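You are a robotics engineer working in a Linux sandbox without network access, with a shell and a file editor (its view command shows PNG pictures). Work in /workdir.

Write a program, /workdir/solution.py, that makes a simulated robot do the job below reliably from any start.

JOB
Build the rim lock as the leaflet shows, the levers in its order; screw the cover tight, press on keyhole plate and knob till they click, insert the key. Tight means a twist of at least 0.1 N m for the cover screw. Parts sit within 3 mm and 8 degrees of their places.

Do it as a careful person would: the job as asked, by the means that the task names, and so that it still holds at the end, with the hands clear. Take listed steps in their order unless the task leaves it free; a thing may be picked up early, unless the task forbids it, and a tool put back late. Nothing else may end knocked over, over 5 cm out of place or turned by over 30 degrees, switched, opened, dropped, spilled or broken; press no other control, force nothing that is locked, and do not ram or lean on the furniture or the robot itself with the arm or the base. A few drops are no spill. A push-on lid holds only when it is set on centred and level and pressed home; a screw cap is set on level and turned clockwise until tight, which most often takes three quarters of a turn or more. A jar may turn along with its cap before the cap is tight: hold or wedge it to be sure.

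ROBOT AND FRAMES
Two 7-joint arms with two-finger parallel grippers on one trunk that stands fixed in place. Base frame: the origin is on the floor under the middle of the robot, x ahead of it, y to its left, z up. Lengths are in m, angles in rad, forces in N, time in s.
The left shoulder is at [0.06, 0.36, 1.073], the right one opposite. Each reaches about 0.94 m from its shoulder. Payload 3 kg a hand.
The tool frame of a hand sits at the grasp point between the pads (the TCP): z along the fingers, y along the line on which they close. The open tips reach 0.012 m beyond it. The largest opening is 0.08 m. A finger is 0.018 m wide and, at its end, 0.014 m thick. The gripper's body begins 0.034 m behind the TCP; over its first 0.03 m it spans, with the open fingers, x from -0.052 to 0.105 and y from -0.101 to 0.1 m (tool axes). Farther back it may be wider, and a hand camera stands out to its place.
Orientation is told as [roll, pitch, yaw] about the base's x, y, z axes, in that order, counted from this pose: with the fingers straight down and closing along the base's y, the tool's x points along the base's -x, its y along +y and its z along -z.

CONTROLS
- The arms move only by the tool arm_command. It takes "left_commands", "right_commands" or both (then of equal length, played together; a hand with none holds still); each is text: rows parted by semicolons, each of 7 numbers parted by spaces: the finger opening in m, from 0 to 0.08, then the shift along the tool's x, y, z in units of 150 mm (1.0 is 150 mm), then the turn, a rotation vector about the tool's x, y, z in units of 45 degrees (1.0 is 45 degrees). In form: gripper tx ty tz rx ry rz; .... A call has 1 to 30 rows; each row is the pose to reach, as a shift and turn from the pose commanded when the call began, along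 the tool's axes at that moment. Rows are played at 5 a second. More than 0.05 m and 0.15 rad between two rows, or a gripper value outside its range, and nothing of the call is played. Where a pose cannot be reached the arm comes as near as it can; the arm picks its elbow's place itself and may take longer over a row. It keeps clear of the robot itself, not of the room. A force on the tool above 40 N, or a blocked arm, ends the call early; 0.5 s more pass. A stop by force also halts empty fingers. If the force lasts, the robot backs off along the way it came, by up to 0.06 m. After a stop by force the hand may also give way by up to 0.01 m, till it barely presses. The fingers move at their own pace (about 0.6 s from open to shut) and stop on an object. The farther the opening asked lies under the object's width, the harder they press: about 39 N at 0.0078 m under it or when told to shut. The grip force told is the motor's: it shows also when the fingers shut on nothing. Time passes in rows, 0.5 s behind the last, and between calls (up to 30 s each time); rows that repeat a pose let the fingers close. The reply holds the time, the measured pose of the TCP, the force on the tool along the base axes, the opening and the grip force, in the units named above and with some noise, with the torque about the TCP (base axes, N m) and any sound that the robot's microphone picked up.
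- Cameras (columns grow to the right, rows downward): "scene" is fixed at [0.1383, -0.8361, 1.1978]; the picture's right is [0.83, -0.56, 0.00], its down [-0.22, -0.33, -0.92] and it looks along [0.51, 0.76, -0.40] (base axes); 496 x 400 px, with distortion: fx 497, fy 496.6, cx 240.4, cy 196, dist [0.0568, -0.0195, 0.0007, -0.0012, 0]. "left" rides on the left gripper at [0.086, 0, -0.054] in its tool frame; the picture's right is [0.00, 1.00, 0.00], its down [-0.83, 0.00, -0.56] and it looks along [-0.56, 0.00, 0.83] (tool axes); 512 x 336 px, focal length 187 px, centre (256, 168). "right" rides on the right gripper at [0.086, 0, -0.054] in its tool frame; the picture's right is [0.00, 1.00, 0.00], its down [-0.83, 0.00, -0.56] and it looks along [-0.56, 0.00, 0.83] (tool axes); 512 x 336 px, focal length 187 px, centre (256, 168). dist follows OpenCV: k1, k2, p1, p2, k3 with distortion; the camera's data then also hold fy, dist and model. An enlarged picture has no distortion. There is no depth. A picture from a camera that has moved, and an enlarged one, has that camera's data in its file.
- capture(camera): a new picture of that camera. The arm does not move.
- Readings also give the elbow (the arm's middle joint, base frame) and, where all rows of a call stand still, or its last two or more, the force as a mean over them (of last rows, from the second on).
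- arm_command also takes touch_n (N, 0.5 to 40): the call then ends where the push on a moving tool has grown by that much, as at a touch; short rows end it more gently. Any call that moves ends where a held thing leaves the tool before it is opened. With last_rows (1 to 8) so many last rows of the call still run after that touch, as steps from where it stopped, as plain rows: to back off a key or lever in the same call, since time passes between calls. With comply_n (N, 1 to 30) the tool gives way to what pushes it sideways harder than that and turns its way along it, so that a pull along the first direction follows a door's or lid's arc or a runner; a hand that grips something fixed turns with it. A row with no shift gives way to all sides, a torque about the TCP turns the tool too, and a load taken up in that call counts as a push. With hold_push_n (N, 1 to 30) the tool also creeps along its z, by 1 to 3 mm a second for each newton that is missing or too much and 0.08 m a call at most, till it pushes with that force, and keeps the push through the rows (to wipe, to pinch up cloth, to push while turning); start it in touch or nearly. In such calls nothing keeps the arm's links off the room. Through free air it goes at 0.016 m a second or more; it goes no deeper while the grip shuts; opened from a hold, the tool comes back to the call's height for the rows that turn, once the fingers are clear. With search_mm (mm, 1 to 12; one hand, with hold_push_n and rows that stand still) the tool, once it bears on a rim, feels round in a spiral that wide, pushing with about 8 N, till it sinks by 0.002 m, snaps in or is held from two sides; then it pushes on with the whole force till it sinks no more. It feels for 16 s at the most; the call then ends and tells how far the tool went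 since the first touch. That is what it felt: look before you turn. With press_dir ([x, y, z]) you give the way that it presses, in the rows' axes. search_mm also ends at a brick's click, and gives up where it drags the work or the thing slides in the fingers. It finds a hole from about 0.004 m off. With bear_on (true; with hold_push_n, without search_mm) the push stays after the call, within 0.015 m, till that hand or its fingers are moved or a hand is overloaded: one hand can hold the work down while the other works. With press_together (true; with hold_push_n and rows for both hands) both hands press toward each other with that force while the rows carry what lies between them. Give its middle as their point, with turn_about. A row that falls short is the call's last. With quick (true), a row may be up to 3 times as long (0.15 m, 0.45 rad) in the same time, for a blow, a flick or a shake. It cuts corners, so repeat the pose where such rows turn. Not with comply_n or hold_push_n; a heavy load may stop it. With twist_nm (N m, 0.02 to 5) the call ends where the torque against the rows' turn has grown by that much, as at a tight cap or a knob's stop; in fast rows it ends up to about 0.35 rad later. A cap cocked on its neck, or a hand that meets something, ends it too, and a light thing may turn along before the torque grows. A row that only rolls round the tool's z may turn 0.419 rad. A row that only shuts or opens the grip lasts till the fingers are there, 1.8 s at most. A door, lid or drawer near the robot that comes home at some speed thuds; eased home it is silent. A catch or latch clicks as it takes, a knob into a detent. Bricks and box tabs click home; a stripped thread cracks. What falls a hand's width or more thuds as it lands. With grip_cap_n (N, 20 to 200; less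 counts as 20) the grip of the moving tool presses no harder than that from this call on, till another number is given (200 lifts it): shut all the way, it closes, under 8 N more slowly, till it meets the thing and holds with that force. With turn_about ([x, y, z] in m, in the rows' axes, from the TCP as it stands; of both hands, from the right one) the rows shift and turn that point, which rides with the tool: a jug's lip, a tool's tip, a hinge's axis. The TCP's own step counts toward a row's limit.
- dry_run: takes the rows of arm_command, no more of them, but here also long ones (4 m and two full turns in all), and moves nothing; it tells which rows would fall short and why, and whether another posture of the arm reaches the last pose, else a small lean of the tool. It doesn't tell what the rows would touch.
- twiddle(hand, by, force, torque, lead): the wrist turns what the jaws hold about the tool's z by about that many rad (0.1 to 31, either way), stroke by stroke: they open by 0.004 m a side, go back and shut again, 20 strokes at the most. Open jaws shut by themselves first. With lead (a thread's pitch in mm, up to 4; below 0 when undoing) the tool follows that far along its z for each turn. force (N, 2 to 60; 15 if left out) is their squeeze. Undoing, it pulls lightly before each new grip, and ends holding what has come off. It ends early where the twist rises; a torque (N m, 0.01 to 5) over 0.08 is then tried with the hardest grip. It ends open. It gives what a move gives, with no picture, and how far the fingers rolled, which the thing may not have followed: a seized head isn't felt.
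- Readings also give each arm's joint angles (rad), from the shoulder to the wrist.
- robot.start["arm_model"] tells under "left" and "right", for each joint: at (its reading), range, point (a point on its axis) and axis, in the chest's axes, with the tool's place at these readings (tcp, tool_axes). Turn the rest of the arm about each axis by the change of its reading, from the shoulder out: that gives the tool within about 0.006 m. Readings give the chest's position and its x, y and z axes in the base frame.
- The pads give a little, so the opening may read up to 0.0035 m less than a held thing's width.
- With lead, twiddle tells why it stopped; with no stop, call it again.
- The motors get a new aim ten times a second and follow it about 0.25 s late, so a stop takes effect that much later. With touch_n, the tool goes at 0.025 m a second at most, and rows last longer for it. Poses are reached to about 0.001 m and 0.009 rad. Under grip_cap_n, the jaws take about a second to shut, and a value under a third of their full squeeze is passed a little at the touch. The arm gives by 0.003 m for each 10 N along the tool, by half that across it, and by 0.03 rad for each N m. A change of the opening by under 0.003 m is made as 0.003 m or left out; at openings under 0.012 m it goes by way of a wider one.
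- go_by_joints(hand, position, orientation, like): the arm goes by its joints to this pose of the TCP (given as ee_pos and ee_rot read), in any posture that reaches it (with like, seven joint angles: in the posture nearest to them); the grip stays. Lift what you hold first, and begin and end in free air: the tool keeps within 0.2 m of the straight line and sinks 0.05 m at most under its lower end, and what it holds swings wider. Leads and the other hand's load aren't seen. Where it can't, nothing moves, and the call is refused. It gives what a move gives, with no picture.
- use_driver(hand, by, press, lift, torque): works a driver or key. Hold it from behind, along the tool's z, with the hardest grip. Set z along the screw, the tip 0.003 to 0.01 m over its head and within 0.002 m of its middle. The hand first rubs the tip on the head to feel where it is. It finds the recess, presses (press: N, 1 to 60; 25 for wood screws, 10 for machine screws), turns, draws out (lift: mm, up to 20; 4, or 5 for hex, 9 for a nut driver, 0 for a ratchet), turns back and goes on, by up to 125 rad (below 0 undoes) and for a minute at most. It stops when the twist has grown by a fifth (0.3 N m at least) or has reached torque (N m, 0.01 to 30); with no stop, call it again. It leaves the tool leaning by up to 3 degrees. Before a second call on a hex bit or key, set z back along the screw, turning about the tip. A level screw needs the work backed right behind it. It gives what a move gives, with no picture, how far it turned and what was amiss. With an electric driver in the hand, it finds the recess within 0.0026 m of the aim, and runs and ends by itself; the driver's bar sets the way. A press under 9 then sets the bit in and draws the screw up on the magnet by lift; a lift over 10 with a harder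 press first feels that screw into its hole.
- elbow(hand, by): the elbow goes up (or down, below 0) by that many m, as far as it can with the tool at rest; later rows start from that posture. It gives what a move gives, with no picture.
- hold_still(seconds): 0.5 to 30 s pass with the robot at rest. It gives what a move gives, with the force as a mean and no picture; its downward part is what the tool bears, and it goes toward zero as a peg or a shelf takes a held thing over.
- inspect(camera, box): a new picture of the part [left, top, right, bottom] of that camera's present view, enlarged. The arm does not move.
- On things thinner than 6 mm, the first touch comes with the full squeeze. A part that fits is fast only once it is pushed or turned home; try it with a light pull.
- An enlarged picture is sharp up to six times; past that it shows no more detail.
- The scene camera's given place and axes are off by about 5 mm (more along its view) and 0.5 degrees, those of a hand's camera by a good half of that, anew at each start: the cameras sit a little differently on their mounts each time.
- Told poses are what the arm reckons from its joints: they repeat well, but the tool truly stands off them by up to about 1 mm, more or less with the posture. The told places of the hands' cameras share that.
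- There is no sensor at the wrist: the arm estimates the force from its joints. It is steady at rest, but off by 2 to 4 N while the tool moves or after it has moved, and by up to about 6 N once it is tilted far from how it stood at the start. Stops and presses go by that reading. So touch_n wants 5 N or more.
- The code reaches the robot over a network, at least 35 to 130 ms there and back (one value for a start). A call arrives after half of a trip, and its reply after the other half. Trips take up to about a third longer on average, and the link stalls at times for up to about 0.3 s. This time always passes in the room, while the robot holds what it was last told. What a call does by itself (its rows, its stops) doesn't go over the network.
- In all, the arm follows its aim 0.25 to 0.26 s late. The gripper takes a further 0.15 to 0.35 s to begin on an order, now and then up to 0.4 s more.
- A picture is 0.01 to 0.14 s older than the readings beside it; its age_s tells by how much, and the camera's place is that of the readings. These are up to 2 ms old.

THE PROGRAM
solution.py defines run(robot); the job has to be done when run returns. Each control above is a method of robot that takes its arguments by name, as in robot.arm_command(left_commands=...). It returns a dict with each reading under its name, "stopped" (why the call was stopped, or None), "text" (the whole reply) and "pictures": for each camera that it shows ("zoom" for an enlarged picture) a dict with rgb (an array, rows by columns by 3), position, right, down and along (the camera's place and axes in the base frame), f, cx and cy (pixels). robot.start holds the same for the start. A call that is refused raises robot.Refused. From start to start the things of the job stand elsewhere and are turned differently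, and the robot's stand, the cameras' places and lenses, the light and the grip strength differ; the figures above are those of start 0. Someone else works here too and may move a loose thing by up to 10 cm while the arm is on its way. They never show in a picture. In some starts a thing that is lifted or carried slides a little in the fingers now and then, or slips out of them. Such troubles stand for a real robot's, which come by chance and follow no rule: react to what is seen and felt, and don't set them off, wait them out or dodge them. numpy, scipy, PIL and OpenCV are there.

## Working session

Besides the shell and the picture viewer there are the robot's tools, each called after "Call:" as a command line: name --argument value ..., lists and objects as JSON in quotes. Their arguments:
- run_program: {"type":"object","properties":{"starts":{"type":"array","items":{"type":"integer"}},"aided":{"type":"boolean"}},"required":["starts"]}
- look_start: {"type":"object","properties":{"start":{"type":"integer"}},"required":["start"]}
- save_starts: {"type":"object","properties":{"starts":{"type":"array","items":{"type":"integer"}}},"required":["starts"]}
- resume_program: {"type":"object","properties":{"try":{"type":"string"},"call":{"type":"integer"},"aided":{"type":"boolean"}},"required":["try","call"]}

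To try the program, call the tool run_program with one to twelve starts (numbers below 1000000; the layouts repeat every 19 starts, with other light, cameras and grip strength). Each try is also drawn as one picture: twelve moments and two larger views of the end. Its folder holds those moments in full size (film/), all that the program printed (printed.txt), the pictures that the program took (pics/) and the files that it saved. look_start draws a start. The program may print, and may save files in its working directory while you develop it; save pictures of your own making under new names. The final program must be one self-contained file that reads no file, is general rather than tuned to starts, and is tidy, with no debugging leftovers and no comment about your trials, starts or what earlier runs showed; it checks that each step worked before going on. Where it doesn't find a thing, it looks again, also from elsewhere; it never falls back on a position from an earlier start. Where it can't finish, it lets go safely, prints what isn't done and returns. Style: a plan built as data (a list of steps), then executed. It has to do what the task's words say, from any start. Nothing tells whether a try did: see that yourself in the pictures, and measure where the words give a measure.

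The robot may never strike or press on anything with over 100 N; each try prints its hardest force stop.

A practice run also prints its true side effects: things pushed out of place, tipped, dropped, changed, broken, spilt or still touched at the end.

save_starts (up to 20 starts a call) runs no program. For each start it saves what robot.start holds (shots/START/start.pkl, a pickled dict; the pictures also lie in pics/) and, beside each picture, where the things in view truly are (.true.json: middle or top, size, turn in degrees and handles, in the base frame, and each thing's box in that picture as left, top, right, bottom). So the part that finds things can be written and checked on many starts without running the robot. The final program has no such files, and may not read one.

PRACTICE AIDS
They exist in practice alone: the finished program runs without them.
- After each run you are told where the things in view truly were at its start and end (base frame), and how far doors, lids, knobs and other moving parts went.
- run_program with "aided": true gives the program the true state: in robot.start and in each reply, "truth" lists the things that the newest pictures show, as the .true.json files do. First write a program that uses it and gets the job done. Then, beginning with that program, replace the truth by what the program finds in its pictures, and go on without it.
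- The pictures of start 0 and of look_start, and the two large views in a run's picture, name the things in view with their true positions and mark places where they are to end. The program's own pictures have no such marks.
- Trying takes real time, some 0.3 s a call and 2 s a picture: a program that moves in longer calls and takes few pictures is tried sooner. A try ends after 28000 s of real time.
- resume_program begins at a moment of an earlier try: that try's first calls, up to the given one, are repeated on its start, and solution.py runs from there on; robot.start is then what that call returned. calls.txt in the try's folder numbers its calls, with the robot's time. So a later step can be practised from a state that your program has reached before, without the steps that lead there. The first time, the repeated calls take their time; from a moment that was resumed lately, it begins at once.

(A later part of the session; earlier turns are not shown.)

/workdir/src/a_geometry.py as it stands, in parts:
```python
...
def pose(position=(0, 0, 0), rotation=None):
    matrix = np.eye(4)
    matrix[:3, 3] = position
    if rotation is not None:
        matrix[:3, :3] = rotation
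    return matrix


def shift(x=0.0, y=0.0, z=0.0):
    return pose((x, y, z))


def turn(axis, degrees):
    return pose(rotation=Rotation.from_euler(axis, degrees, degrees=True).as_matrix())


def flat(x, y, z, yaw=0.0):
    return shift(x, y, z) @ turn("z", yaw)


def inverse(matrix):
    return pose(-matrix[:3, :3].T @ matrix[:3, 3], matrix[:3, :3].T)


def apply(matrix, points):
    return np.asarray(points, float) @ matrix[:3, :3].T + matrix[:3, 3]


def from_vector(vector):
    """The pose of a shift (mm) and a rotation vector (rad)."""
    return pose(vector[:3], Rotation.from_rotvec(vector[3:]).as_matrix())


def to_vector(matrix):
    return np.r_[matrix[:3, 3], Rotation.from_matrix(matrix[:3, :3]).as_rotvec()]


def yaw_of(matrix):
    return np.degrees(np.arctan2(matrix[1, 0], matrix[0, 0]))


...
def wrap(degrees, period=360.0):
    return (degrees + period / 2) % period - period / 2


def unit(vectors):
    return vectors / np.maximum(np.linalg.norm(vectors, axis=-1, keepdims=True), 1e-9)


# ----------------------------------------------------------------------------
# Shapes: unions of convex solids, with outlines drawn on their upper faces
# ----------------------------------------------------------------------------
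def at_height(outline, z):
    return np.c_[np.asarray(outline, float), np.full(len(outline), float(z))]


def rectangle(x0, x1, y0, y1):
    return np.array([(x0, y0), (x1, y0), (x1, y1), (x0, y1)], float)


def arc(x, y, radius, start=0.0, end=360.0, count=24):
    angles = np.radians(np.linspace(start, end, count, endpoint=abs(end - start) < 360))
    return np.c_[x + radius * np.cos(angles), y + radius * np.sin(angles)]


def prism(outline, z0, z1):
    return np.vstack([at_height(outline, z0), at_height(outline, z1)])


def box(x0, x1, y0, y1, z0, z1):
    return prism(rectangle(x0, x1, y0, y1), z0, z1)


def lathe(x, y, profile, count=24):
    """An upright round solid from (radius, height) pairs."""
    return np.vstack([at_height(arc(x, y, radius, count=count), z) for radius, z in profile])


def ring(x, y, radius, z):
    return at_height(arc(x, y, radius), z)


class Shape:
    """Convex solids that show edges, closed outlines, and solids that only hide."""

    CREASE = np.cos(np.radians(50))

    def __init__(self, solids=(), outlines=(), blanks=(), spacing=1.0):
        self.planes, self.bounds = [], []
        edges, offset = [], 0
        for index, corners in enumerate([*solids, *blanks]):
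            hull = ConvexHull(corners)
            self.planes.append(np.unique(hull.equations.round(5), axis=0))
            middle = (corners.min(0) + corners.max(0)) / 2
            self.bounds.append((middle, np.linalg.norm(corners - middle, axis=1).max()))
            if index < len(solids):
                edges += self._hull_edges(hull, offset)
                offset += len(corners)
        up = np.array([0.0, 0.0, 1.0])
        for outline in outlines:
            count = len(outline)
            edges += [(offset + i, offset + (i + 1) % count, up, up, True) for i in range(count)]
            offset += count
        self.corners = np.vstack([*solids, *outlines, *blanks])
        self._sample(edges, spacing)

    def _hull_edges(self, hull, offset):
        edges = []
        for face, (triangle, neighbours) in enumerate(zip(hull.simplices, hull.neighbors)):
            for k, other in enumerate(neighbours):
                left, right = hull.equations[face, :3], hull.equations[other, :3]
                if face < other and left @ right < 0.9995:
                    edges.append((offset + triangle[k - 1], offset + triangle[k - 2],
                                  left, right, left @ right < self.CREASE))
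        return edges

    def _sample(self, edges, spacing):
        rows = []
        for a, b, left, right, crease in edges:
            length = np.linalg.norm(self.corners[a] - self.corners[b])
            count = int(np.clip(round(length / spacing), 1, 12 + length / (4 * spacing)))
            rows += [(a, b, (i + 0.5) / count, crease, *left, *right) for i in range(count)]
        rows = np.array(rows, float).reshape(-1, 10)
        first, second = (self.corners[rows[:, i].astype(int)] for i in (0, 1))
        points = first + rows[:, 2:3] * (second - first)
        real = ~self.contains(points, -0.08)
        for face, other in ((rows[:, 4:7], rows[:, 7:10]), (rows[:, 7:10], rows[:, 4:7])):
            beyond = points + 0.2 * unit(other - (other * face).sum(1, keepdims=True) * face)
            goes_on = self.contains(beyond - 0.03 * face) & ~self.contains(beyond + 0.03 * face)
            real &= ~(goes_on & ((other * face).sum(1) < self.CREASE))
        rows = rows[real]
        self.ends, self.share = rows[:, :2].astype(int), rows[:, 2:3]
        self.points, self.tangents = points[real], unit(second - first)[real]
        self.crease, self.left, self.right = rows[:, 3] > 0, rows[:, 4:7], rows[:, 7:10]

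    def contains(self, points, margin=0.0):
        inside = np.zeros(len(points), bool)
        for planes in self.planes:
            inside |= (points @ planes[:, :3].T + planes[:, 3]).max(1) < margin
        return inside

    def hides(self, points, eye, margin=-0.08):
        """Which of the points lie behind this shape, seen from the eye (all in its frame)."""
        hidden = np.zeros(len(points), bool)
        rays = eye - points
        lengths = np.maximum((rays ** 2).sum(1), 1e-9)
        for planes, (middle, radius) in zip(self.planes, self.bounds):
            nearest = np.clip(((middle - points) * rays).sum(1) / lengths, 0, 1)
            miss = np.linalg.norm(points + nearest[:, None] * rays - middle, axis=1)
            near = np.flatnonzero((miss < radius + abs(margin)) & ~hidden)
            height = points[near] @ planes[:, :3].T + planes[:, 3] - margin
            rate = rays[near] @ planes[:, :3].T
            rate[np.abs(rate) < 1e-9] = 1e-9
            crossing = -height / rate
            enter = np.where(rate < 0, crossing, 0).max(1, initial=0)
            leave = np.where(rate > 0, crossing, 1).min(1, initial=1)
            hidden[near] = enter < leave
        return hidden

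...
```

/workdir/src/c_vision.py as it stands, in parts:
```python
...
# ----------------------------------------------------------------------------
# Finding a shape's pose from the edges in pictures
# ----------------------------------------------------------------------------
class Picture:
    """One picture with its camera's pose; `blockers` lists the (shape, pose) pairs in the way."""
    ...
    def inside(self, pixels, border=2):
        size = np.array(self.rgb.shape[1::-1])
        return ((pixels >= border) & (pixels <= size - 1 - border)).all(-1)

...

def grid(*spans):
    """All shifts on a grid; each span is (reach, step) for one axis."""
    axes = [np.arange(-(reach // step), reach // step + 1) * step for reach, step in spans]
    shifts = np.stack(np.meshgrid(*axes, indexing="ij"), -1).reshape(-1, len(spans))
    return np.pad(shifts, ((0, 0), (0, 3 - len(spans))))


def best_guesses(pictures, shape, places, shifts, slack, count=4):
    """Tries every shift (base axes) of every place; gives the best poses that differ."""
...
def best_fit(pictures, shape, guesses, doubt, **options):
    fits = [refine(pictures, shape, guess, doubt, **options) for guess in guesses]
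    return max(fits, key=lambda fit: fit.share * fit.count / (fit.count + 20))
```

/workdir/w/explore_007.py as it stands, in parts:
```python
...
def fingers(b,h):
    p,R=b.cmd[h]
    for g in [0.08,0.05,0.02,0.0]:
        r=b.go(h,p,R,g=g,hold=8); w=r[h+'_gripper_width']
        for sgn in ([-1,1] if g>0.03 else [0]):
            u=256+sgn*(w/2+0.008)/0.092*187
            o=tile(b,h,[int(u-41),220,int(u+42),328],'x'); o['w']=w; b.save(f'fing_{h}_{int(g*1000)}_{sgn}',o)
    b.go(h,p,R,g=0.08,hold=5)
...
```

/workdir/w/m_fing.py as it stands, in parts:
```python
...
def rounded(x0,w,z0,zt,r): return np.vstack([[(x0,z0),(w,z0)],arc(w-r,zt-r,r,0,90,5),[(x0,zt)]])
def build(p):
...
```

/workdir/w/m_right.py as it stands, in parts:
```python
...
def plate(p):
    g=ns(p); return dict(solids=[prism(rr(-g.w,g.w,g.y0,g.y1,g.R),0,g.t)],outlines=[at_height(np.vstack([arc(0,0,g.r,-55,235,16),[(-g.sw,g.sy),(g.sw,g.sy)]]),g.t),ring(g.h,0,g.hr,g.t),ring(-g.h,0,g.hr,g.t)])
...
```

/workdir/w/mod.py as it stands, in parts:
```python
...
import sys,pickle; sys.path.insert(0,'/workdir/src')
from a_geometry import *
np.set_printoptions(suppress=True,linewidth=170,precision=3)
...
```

View /workdir/w/v.png

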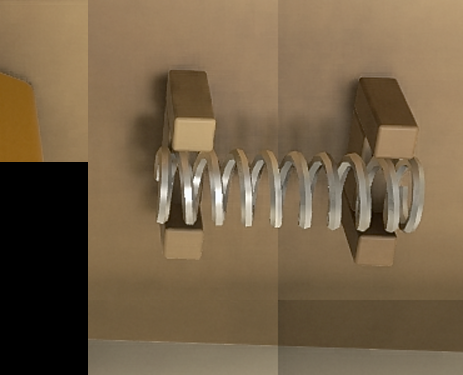

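```bash
cd /workdir && python3 - <<'E'
import re
s=open('src/a_geometry.py').read()
s=s.replace('''def ring(x, y, radius, z):
    return at_height(arc(x, y, radius), z)


class Shape:
    """Convex solids that show edges, closed outlines, and solids that only hide."""
''','''def rounded(x0, x1, y0, y1, radius, count=6):
    return np.vstack([arc(x1 - radius, y1 - radius, radius, 0, 90, count),
                      arc(x0 + radius, y1 - radius, radius, 90, 180, count),
                      arc(x0 + radius, y0 + radius, radius, 180, 270, count),
                      arc(x1 - radius, y0 + radius, radius, 270, 360, count)])


def loop(points, facing=(0.0, 0.0, 1.0)):
    """A closed line on a face: its points, and the way the face looks at each."""
    points = np.vstack([points, points[0]])
    return points, np.tile(facing, (len(points), 1))


def opening(outline, z0, z1):
    """The two rims of a hole through a plate."""
    return [loop(at_height(outline, z1)), loop(at_height(outline, z0), (0.0, 0.0, -1.0))]


class Shape:
    """Convex solids that show edges, lines on their faces, and solids that only hide."""
''')
s=s.replace('''    def __init__(self, solids=(), outlines=(), blanks=(), spacing=1.0):''','''    def __init__(self, solids=(), lines=(), blanks=(), spacing=1.0):''')
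s=s.replace('''        up = np.array([0.0, 0.0, 1.0])
        for outline in outlines:
            count = len(outline)
            edges += [(offset + i, offset + (i + 1) % count, up, up, True) for i in range(count)]
            offset += count
        self.corners = np.vstack([*solids, *outlines, *blanks])
        self._sample(edges, spacing)
''','''        for points, facing in lines:
            edges += [(offset + i, offset + i + 1, facing[i], facing[i], True)
                      for i in range(len(points) - 1)]
            offset += len(points)
        corners = np.vstack([*solids, *(points for points, _ in lines), *blanks])
        self.middle = (corners.min(0) + corners.max(0)) / 2
        self.radius = np.linalg.norm(corners - self.middle, axis=1).max()
        self.corners = corners[ConvexHull(corners).vertices]
        self._sample(corners, edges, spacing)
''')
s=s.replace('''    def _sample(self, edges, spacing):''','''    def _sample(self, corners, edges, spacing):''')
s=s.replace("length = np.linalg.norm(self.corners[a] - self.corners[b])","length = np.linalg.norm(corners[a] - corners[b])")
s=s.replace("first, second = (self.corners[rows[:, i].astype(int)] for i in (0, 1))","first, second = (corners[rows[:, i].astype(int)] for i in (0, 1))")
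s=s.replace('''        self.ends, self.share = rows[:, :2].astype(int), rows[:, 2:3]
''','')
s=s.replace('''        for planes in self.planes:
            inside |= (points @ planes[:, :3].T + planes[:, 3]).max(1) < margin
        return inside
''','''        for planes, (middle, radius) in zip(self.planes, self.bounds):
            near = np.flatnonzero(((points - middle) ** 2).sum(1) < (radius + 2 * abs(margin)) ** 2)
            if len(near):
                inside[near] |= (points[near] @ planes[:, :3].T + planes[:, 3]).max(1) < margin
        return inside
''')
s=s.replace('''        for planes, (middle, radius) in zip(self.planes, self.bounds):
            nearest = np.clip(((middle - points) * rays).sum(1) / lengths, 0, 1)
            miss = np.linalg.norm(points + nearest[:, None] * rays - middle, axis=1)
            near = np.flatnonzero((miss < radius + abs(margin)) & ~hidden)
            height''','''
        def passes(middle, radius):
            nearest = np.clip(((middle - points) * rays).sum(1) / lengths, 0, 1)
            miss = points + nearest[:, None] * rays - middle
            return (miss ** 2).sum(1) < (radius + abs(margin)) ** 2

        if not passes(self.middle, self.radius).any():
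            return hidden
        for planes, bound in zip(self.planes, self.bounds):
            near = np.flatnonzero(passes(*bound) & ~hidden)
            if not len(near):
                continue
            height''')
s=s.replace("# Shapes: unions of convex solids, with outlines drawn on their upper faces","# Shapes: unions of convex solids, with lines drawn on their faces")
import shutil; shutil.copy('src/a_geometry.py','w/geo_old.py')
open('src/a_geometry.py','w').write(s)
m=open('w/mod.py').read().replace("from a_geometry import *","sys.path.insert(0,'/workdir/w')\nfrom geo_old import *")
open('w/mod.py','w').write(m)
E
cat > src/b_models.py <<'E'
from a_geometry import *

# ----------------------------------------------------------------------------
# The hand
# ----------------------------------------------------------------------------

DOWN = pose(rotation=np.diag([-1.0, 1.0, -1.0]))
MOUNT = shift(86.1, 0, -53.6) @ turn("y", -34.21) @ turn("z", 90)
TIP_REACH, TIP_HALF, TIP_RADIUS = 12.2, 8.8, 4.45


def make_finger():
    """A finger in the tool's axes; y counts outward from its pad, which has crossed grooves."""
    def slab(outline, y, side):
        return np.c_[side * outline[:, 0], np.full(len(outline), y), outline[:, 1]]

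    def tip(x, z):
        corner = arc(TIP_HALF - TIP_RADIUS, TIP_REACH - TIP_RADIUS, TIP_RADIUS, 0, 90, 5)
        return np.vstack([[(x, z), (TIP_HALF, z)], corner, [(x, TIP_REACH)]])

    solids = []
    for side in (-1, 1):
        solids.append(np.vstack([slab(tip(2.16, 5.68), 0.06, side), slab(tip(0, 3.52), 1.6, side)]))
        solids.append(np.vstack([slab(rectangle(2.16, TIP_HALF, -5.33, 1.36), 0.06, side),
                                 slab(rectangle(0, TIP_HALF, -5.33, 3.52), 1.6, side)]))
    for z, depths in ((-5.33, (1.6, 9.65)), (-5.82, (9.65, 14.45))):
        solids.append(np.vstack([slab(tip(0, z), y, side) for y in depths for side in (-1, 1)]))
    solids.append(np.vstack([at_height(rectangle(-9.06, 9.06, 8.16, 15.62), -5.82),
                             at_height(rectangle(-10.46, 10.46, 18.52, 26.4), -24)]))
    return Shape(solids)


FINGER = make_finger()
PALM = Shape([box(-52, 52, -101, 101, -90, -34), box(0, 105, -35, 35, -90, -34)], spacing=2.0)


def fingers_at(tool, width):
    return [(FINGER, tool @ turn("z", side) @ shift(y=width / 2)) for side in (0, 180)]


# ----------------------------------------------------------------------------
# The lock's parts and what they lie on; each has its origin in its underside
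# ----------------------------------------------------------------------------

TABLE = 740.0
FLOOR, RIM, LID = 3.0, 24.0, 27.0
PIVOT, HUB, KEYWAY = (-22, -14), (-50, 38), (10, -38)
SCREW_POSTS = ((52, -41), (-62, -40))


def pin(x, y, radius, z0, z1, taper=1.8):
    return lathe(x, y, [(radius, z0), (radius, z1 - taper), (radius - taper / 2.1, z1)], 16)


def keyhole(x, y):
    return np.vstack([arc(x, y, 3.55, -55, 235, 16), [(x - 2.05, y - 13), (x + 2.05, y - 13)]])


def make_case():
    walls = [(-78, -75, -56, 56), (-75, 75, -56, -53), (-75, 21.4, 53, 56), (30.6, 75, 53, 56),
             (75, 78, -56, -26.6), (75, 78, -1.4, 11.4), (75, 78, 32.6, 56)]
    solids = [box(-78, 78, -56, 56, 0, FLOOR), box(21.4, 30.6, 53, 56, FLOOR, 8),
              box(-45, -42, 16, 28, FLOOR, 10)]
    solids += [box(*wall, FLOOR, RIM) for wall in walls]
    solids += [pin(*at, 2.8, FLOOR, 30, 2.0) for at in (PIVOT, (62, 44))]
    solids += [pin(14, y, 2, FLOOR, 12) for y in (15.5, 28.5)]
    solids += [pin(*arc(*HUB, 11.4, angle, angle, 1)[0], 2, FLOOR, 9) for angle in (45, 135, 215, 325)]
    solids += [lathe(*at, [(6.5, FLOOR), (6.5, RIM)]) for at in SCREW_POSTS]
    solids += [box(x - 1.4, x + 1.4, y - 1.2, y + 1.2, FLOOR, 8)
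               for x in (-39.5, -17.5) for y in (16.25, 27.75)]
    holes = [(arc(*at, 2.5), RIM) for at in SCREW_POSTS] + [(arc(*KEYWAY, 3.5), FLOOR)]
    return Shape(solids, [loop(at_height(*hole)) for hole in holes], spacing=1.5)


def make_follower():
    return Shape([lathe(0, 0, [(9, 0), (9, 20)]), box(-4, 4, -20, -7, 0, 8), pin(0, -16, 2, 8, 17)],
                 opening(rectangle(-4.3, 4.3, -4.3, 4.3), 0, 20))


def make_latch():
    head = [(50, -10), (80, -10), (89, 7), (89, 10), (50, 10)]
    return Shape([box(-14, 50, -4, 4, 0, 8), prism(head, 0, 19), box(69.6, 74.4, 10, 14.8, 0, 19),
                  pin(-8, 0, 2, 8, 17)])


def make_snib():
    return Shape([box(-8, 8, -10, -2, 0, 20), box(-4, 4, -2, 3, 6, 20), box(-8, 8, 3, 10, 0, 20)])


def make_spring():
    """A coil along x: both flanks of its wire, round a core that stands for its body."""
    along = np.linspace(-12.45, 12.45, 9 * 12 + 1)
    angle = 2 * np.pi * along / 2.77
    outward = np.c_[np.zeros_like(along), np.cos(angle), np.sin(angle)]
    wire = np.outer(along, (1, 0, 0)) + 3.55 * outward + (0, 0, 4)
    core = apply(shift(z=4) @ turn("y", 90), lathe(0, 0, [(3.3, -13), (3.3, 13)], 12))
    return Shape(lines=[(wire + (flank, 0, 0), outward) for flank in (-0.55, 0.55)], blanks=[core])


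def make_bolt():
    return Shape([box(-42, 48, -9, 9, 0, 3), box(48, 78, -12, 12, 0, 20), pin(14, 0, 2.15, 3, 20)],
                 opening(rectangle(-38, -18.9, -3.1, 3.1), 0, 3))


def make_link():
    return Shape([prism(np.vstack([arc(21, 0, 6, -90, 90, 9), arc(-21, 0, 6, 90, 270, 9)]), 0, 4)],
                 opening(arc(21, 0, 2.5, count=16), 0, 4) + opening(arc(-21, 0, 2.5, count=16), 0, 4))


def make_lever():
    heel = np.vstack([arc(0, 0, 8, 108, 252, 9), [(14, -13), (25, -13), (25, 13), (14, 13)]])
    toe = [(39, -13), (52, -13), (62, -8.5), (62, 9), (57, 13), (39, 13)]
    holes = (arc(0, 0, 3.1, count=16), rectangle(33.3, 38.7, -3.1, 3.1), rectangle(47.1, 53, -3.1, 3.1))
    return Shape([prism(heel, 0, 3), box(25, 39, -10, 13, 0, 3), prism(toe, 0, 3)],
                 [rim for hole in holes for rim in opening(hole, 0, 3)]
                 + [loop(at_height([(6, -9.7), (6, 9.7)], 3)), loop(at_height([(25, -13), (25, 13)], 3))])


def make_cover():
    holes = [arc(*at, 3.3) for at in (PIVOT, (62, 44), *SCREW_POSTS)] + [arc(*HUB, 6.55), keyhole(*KEYWAY)]
    return Shape([prism(rounded(-78, 78, -56, 56, 1.5, 3), 0, 3), box(-14, 34, -3, 10.5, 3, 13)]
                 + [pin(KEYWAY[0] + x, KEYWAY[1], 1.5, 3, 6.5, 1.2) for x in (-9, 9)],
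                 [rim for hole in holes for rim in opening(hole, 0, 3)], spacing=1.5)


def make_screw():
    return Shape([lathe(0, 0, [(2.2, 0), (2.2, 11)], 16), lathe(0, 0, [(5.5, 11), (5.5, 13.7), (4.4, 15)])],
                 [loop(at_height(arc(0, 0, 2.9), 15))], spacing=0.7)


def make_plate():
    holes = (keyhole(0, 0), arc(-9, 0, 1.95, count=12), arc(9, 0, 1.95, count=12))
    return Shape([prism(rounded(-14, 14, -17, 11, 8), 0, 6)],
                 [rim for hole in holes for rim in opening(hole, 0, 6)])


def make_rose():
    return Shape([lathe(0, 0, [(17, 0), (17, 6.2), (14.5, 8.2), (10, 9)], 32)], opening(arc(0, 0, 6.15), 0, 9))


def make_key():
    def upright(outline, x):
        return np.c_[np.full(len(outline), x), outline]

    bow = np.vstack([upright(arc(0, 63.5, 13), x) for x in (-2.25, 2.25)])
    return Shape([lathe(0, 0, [(3, 0), (3, 52)], 16), bow, box(-1.5, 1.5, -12, -2, 4, 18)],
                 [loop(upright(arc(0, 63.5, 6.4), 2.25 * side), (side, 0.0, 0.0)) for side in (-1, 1)])


def make_knob():
    angles = np.radians([-70, -55, -40, -27, -13, 0, 13, 27, 40, 55, 70, 85])
    return Shape([lathe(0, 0, [(9.7, 0), (9.7, 18)]),
                  lathe(0, 0, zip(23.2 * np.cos(angles), 30 + 15.5 * np.sin(angles)), 32)], spacing=2.0)


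def make_rack():
    solids = [box(-55, 55, -218.5, 71, 0, 8), box(-50, 50, -140, -104, 8, 30), box(-50, 50, -194, -170, 8, 20)]
    return Shape(solids, spacing=2.0)


def make_tray():
    return Shape([box(-102, 102, -85, 85, 0, 8)], spacing=2.0)
E
cat > src/d_arm.py <<'E'
from b_models import *
from c_vision import *

# ----------------------------------------------------------------------------
# One arm with its gripper and camera
# ----------------------------------------------------------------------------


class Arm:
    """`aim` is the commanded pose and `pose` the one read back; both are the TCP's."""

    LONGEST = 714.0
    WRIST = (-105.0, 200.0)
    VIEW = np.array([512, 336])
    FOCAL = 186.7

    def __init__(self, robot, side):
        self.robot, self.side = robot, side
        self.sign = 1 if side == "left" else -1
        self.shoulder = np.array([60.0, 360.0 * self.sign, 1073.0])
        self.correction = np.eye(4)
        self.read(robot.start)
        self.aim, self.opening = self.pose, min(self.width, 80.0)

    def read(self, reply):
        angles = Rotation.from_euler("xyz", reply[f"{self.side}_ee_rot"])
        self.pose = pose(1000 * np.array(reply[f"{self.side}_ee_pos"]), angles.as_matrix()) @ DOWN
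        self.width = 1000 * reply[f"{self.side}_gripper_width"]
        self.force = np.array(reply[f"{self.side}_wrist_force"])
        self.text = reply.get("text", "")
        return reply

    # -- reach

    def stretch(self, tool):
        """How far the wrist would be from the shoulder."""
        back = self.shoulder - tool[:3, 3]
        along = -back @ tool[:3, 2]
        return np.hypot(np.sqrt(max(back @ back - along ** 2, 0)) - 88, along - 207)

    def roll(self, tool):
        """The hand's yaw from the arm's direction, counted within the wrist's range."""
        ahead = tool[:3, 3] - self.shoulder
        yaw = yaw_of(upright(tool) @ DOWN) - np.degrees(np.arctan2(ahead[1], ahead[0]))
        middle = np.mean(self.WRIST)
        return wrap(-self.sign * yaw - middle) + middle

    def reaches(self, tool):
        return self.stretch(tool) < self.LONGEST and self.WRIST[0] < self.roll(tool) < self.WRIST[1]

    # -- moving

    def way(self, start, end, step, angle=7.0):
        """Poses along a straight line; the hand turns the way that its wrist allows."""
        swing = wrap(yaw_of(upright(end)) - yaw_of(upright(start)))
        swing += 360 * round((-self.sign * (self.roll(end) - self.roll(start)) - swing) / 360)
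        lean = to_vector(inverse(turn("z", swing) @ start) @ end)[3:]
        travel = end[:3, 3] - start[:3, 3]
        turning = abs(swing) + np.degrees(np.linalg.norm(lean))
        count = int(max(np.linalg.norm(travel) / step, turning / angle)) + 1
        return [pose(start[:3, 3] + share * travel,
                     (turn("z", share * swing) @ start @ from_vector(np.r_[0, 0, 0, share * lean]))[:3, :3])
                for share in np.arange(1, count + 1) / count]

    def play(self, poses, **options):
        """Plays the poses as rows; tells whether all of them were reached."""
        for first in range(0, len(poses), 22):
            batch = poses[first:first + 22]
            rows = (to_vector(inverse(self.aim) @ target) / np.repeat([150, np.pi / 4], 3) for target in batch)
            text = ";".join(" ".join(f"{value:.5f}" for value in (self.opening / 1000, *row)) for row in rows)
            reply = self.read(self.robot.arm_command(**{f"{self.side}_commands": text}, **options))
            self.aim = batch[-1]
            if reply["stopped"] or "out of reach" in self.text:
                self.aim = self.pose
                return False
        return True

    def move(self, *targets, step=40.0, **options):
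        poses, start = [], self.aim
        for target in targets:
            poses += self.way(start, target, step)
            start = target
        return self.play(poses + [start], **options)

    def set_opening(self, width):
        self.opening = float(np.clip(width, 0, 80))
        self.play([self.aim])

    # -- looking

    def camera(self):
        return self.pose @ MOUNT @ self.correction

    def window(self, points):
        """The part of the camera's view (left, top, right, bottom) that holds these points."""
        local = apply(inverse(self.camera()), points)
        pixels = self.VIEW / 2 + self.FOCAL * local[:, :2] / np.maximum(local[:, 2:], 10)
        return np.r_[np.clip(pixels.min(0), 0, self.VIEW), np.clip(pixels.max(0), 0, self.VIEW)]

    def enlarged(self, window):
        share = np.clip(((window[2:] - window[:2]) / self.VIEW).max(), 1 / 6, 1)
        size = np.ceil(share * self.VIEW)
        corner = np.clip(np.round((window[:2] + window[2:] - size) / 2), 0, self.VIEW - size)
        reply = self.robot.inspect(camera=self.side, box=[int(v) for v in (*corner, *(corner + size))])
        return self.read(reply)["pictures"]["zoom"]

    def picture(self, data):
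        picture = Picture(data, self.correction)
        picture.tool = picture.told @ inverse(MOUNT)
        picture.blockers = fingers_at(picture.tool, self.width)
        return picture

    def look(self, points, margin=4.0):
        """One enlarged picture that holds these points."""
        around = np.vstack([points + margin * np.array(way) for way in np.vstack([np.eye(3), -np.eye(3)])])
        return self.picture(self.enlarged(self.window(around)))

    def panorama(self, points, zoom):
        """One picture of these points, put together from enlarged ones."""
        window = self.window(points)
        corner, size = np.floor(window[:2]), np.ceil(window[2:] - window[:2])
        data = self.read(self.robot.capture(camera=self.side))["pictures"][self.side]
        whole = dict(data, f=zoom * data["f"], cx=zoom * (data["cx"] - corner[0]),
                     cy=zoom * (data["cy"] - corner[1]))
        extent = tuple(int(v) for v in zoom * size)
        blurred = resampled(data, whole, extent)[0]
        rgb, tile = blurred.copy(), self.VIEW / zoom
        counts = np.ceil((size - 4) / (tile - 4)).astype(int)
        for x in np.linspace(0, max(size[0] - tile[0], 0), counts[0]):
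            for y in np.linspace(0, max(size[1] - tile[1], 0), counts[1]):
                start = corner + (x, y)
                piece, covered = resampled(self.enlarged(np.r_[start, start + tile]), whole, extent)
                gain = np.median((blurred[covered] + 1) / (piece[covered] + 1), axis=0)
                rgb[covered] = gain * piece[covered]
        return self.picture(dict(whole, rgb=np.clip(rgb, 0, 255).astype(np.uint8)))

    def calibrate(self):
        """Finds how the camera sits on its mount from its view of the open fingers."""
        self.correction, pictures = np.eye(4), []
        for _, place in fingers_at(self.pose, self.width):
            picture = self.look(apply(place, FINGER.corners[FINGER.corners[:, 2] > -10]), margin=7)
            finger = inverse(self.pose) @ place
            picture.camera, picture.blockers = MOUNT, []
            pictures.append((picture, finger))
        pair = Shape.joined([(FINGER, finger) for _, finger in pictures])
        pictures = [picture for picture, _ in pictures]
        guesses = best_guesses(pictures, pair, [np.eye(4)], grid((9, 1), (9, 1), (9, 1)), 0.7)
        fit = best_fit(pictures, pair, guesses, [5, 5, 5, 0.4, 0.4, 0.4])
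        self.correction = inverse(MOUNT) @ inverse(fit.pose) @ MOUNT
        return fit.share > 0.7
E
python3 - <<'E'
s=open('/workdir/src/a_geometry.py').read()
s=s.replace('''def unit(vectors):''','''def upright(tool):
    """The tool's pose with its lean taken out, so that it points straight down."""
    axis = np.cross(tool[:3, 2], (0, 0, -1))
    angle = np.arccos(np.clip(-tool[2, 2], -1, 1))
    return pose(tool[:3, 3], Rotation.from_rotvec(angle * unit(axis)).as_matrix() @ tool[:3, :3])


def unit(vectors):''')
s=s.replace('''        self.planes, self.bounds = [], []
        edges, offset = [], 0
''','''        self.makings = (solids, lines, blanks)
        self.planes, self.bounds = [], []
        edges, offset = [], 0
''')
s=s.replace('''    def _hull_edges(self, hull, offset):''','''    @classmethod
    def joined(cls, placed):
        """One shape from several (shape, pose) pairs."""
        solids, lines, blanks = [], [], []
        for shape, place in placed:
            solids += [apply(place, solid) for solid in shape.makings[0]]
            lines += [(apply(place, points), facing @ place[:3, :3].T) for points, facing in shape.makings[1]]
            blanks += [apply(place, blank) for blank in shape.makings[2]]
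        return cls(solids, lines, blanks)

    def _hull_edges(self, hull, offset):''')
open('/workdir/src/a_geometry.py','w').write(s)
s=open('/workdir/src/c_vision.py').read()
s=s.replace('''def grid(*spans):''','''def resampled(source, target, size):
    """A picture as another lens at the same place would show it, and which pixels it covers."""
    scale = target["f"] / source["f"]
    offset = [target[key] - scale * source[key] + (scale - 1) / 2 for key in ("cx", "cy")]
    mapping = np.c_[scale * np.eye(2), offset]
    rgb = source["rgb"].astype(np.float32)
    covered = cv2.warpAffine(np.ones(rgb.shape[:2], np.uint8), mapping, size, flags=cv2.INTER_NEAREST)
    return cv2.warpAffine(rgb, mapping, size, borderMode=cv2.BORDER_REPLICATE), covered > 0


def grid(*spans):''')
open('/workdir/src/c_vision.py','w').write(s)
s=open('/workdir/src/b_models.py').read()
s=s.replace("def upright(outline, x):","def standing(outline, x):").replace("upright(arc","standing(arc")
open('/workdir/src/b_models.py','w').write(s)
E
cat > build.py <<'E'
#!/usr/bin/env python3
"""usage: build.py [extra dev files...]  -> solution.py"""
import sys,glob,re
out=[]
for f in sorted(glob.glob('/workdir/src/[a-z]_*.py'))+sys.argv[1:]:
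    s=open(f).read()
    s=re.sub(r'^from [a-z]_\w+ import \*\n','',s,flags=re.M)
    out.append(s.strip('\n')+'\n')
open('/workdir/solution.py','w').write('\n\n'.join(out))
compile(open('/workdir/solution.py').read(),'solution.py','exec')
print(sum(o.count('\n') for o in out),'lines')
E
cat > w/x_survey.py <<'E'
import pickle,time
def run(robot):
    arms={s:Arm(robot,s) for s in('left','right')}; out={}
    for s,a in arms.items():
        a.move(flat(680,220 if s=='left' else -250,1040,0)@DOWN)
    for s,a in arms.items():
        t=time.time(); ok=a.calibrate(); print(s,ok,to_vector(a.correction)[:3].round(2),np.degrees(to_vector(a.correction)[3:]).round(2),round(time.time()-t,1))
        reg=at_height(rectangle(560,990,-40,490) if s=='left' else rectangle(560,990,-600,60),TABLE)
        p=a.panorama(reg,3); out[s]=dict(rgb=p.rgb,f=p.focal,c=p.centre,told=p.told,D=a.correction,width=a.width)
    a=arms['right']; a.move(flat(760,-110,1040,0)@turn('y',-30)@DOWN)
    p=a.panorama(np.array([(920,-380,740),(920,120,740),(1120,-380,1020),(1120,120,1020)],float),3); out['leaf']=dict(rgb=p.rgb,f=p.focal,c=p.centre,told=p.told,D=a.correction,width=a.width)
    pickle.dump(out,open('survey.pkl','wb'))
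E
python3 build.py w/x_survey.py && cd src && python3 -c "
from d_arm import *
import time
print(MOUNT.round(4))
for f in [make_case,make_follower,make_latch,make_snib,make_spring,make_bolt,make_link,make_lever,make_cover,make_screw,make_plate,make_rose,make_key,make_knob,make_rack]:
    t=time.time(); s=f(); print(f.__name__,len(s.points),len(s.corners),round(time.time()-t,2))
"
```

```text
742 lines
[[  0.      -0.827   -0.5622  86.1   ]
 [  1.       0.       0.       0.    ]
 [  0.      -0.5622   0.827  -53.6   ]
 [  0.       0.       0.       1.    ]]
make_case 3335 26 0.06
make_follower 821 51 0.01
make_latch 675 30 0.01
make_snib 400 8 0.0
make_spring 432 240 0.01
make_bolt 806 19 0.01
make_link 288 36 0.0
make_lever 593 30 0.01
make_cover 948 30 0.02
make_screw 584 88 0.01
make_plate 486 48 0.01
make_rose 896 128 0.01
make_key 793 48 0.01
make_knob 1528 280 0.09
make_rack 680 14 0.01
```

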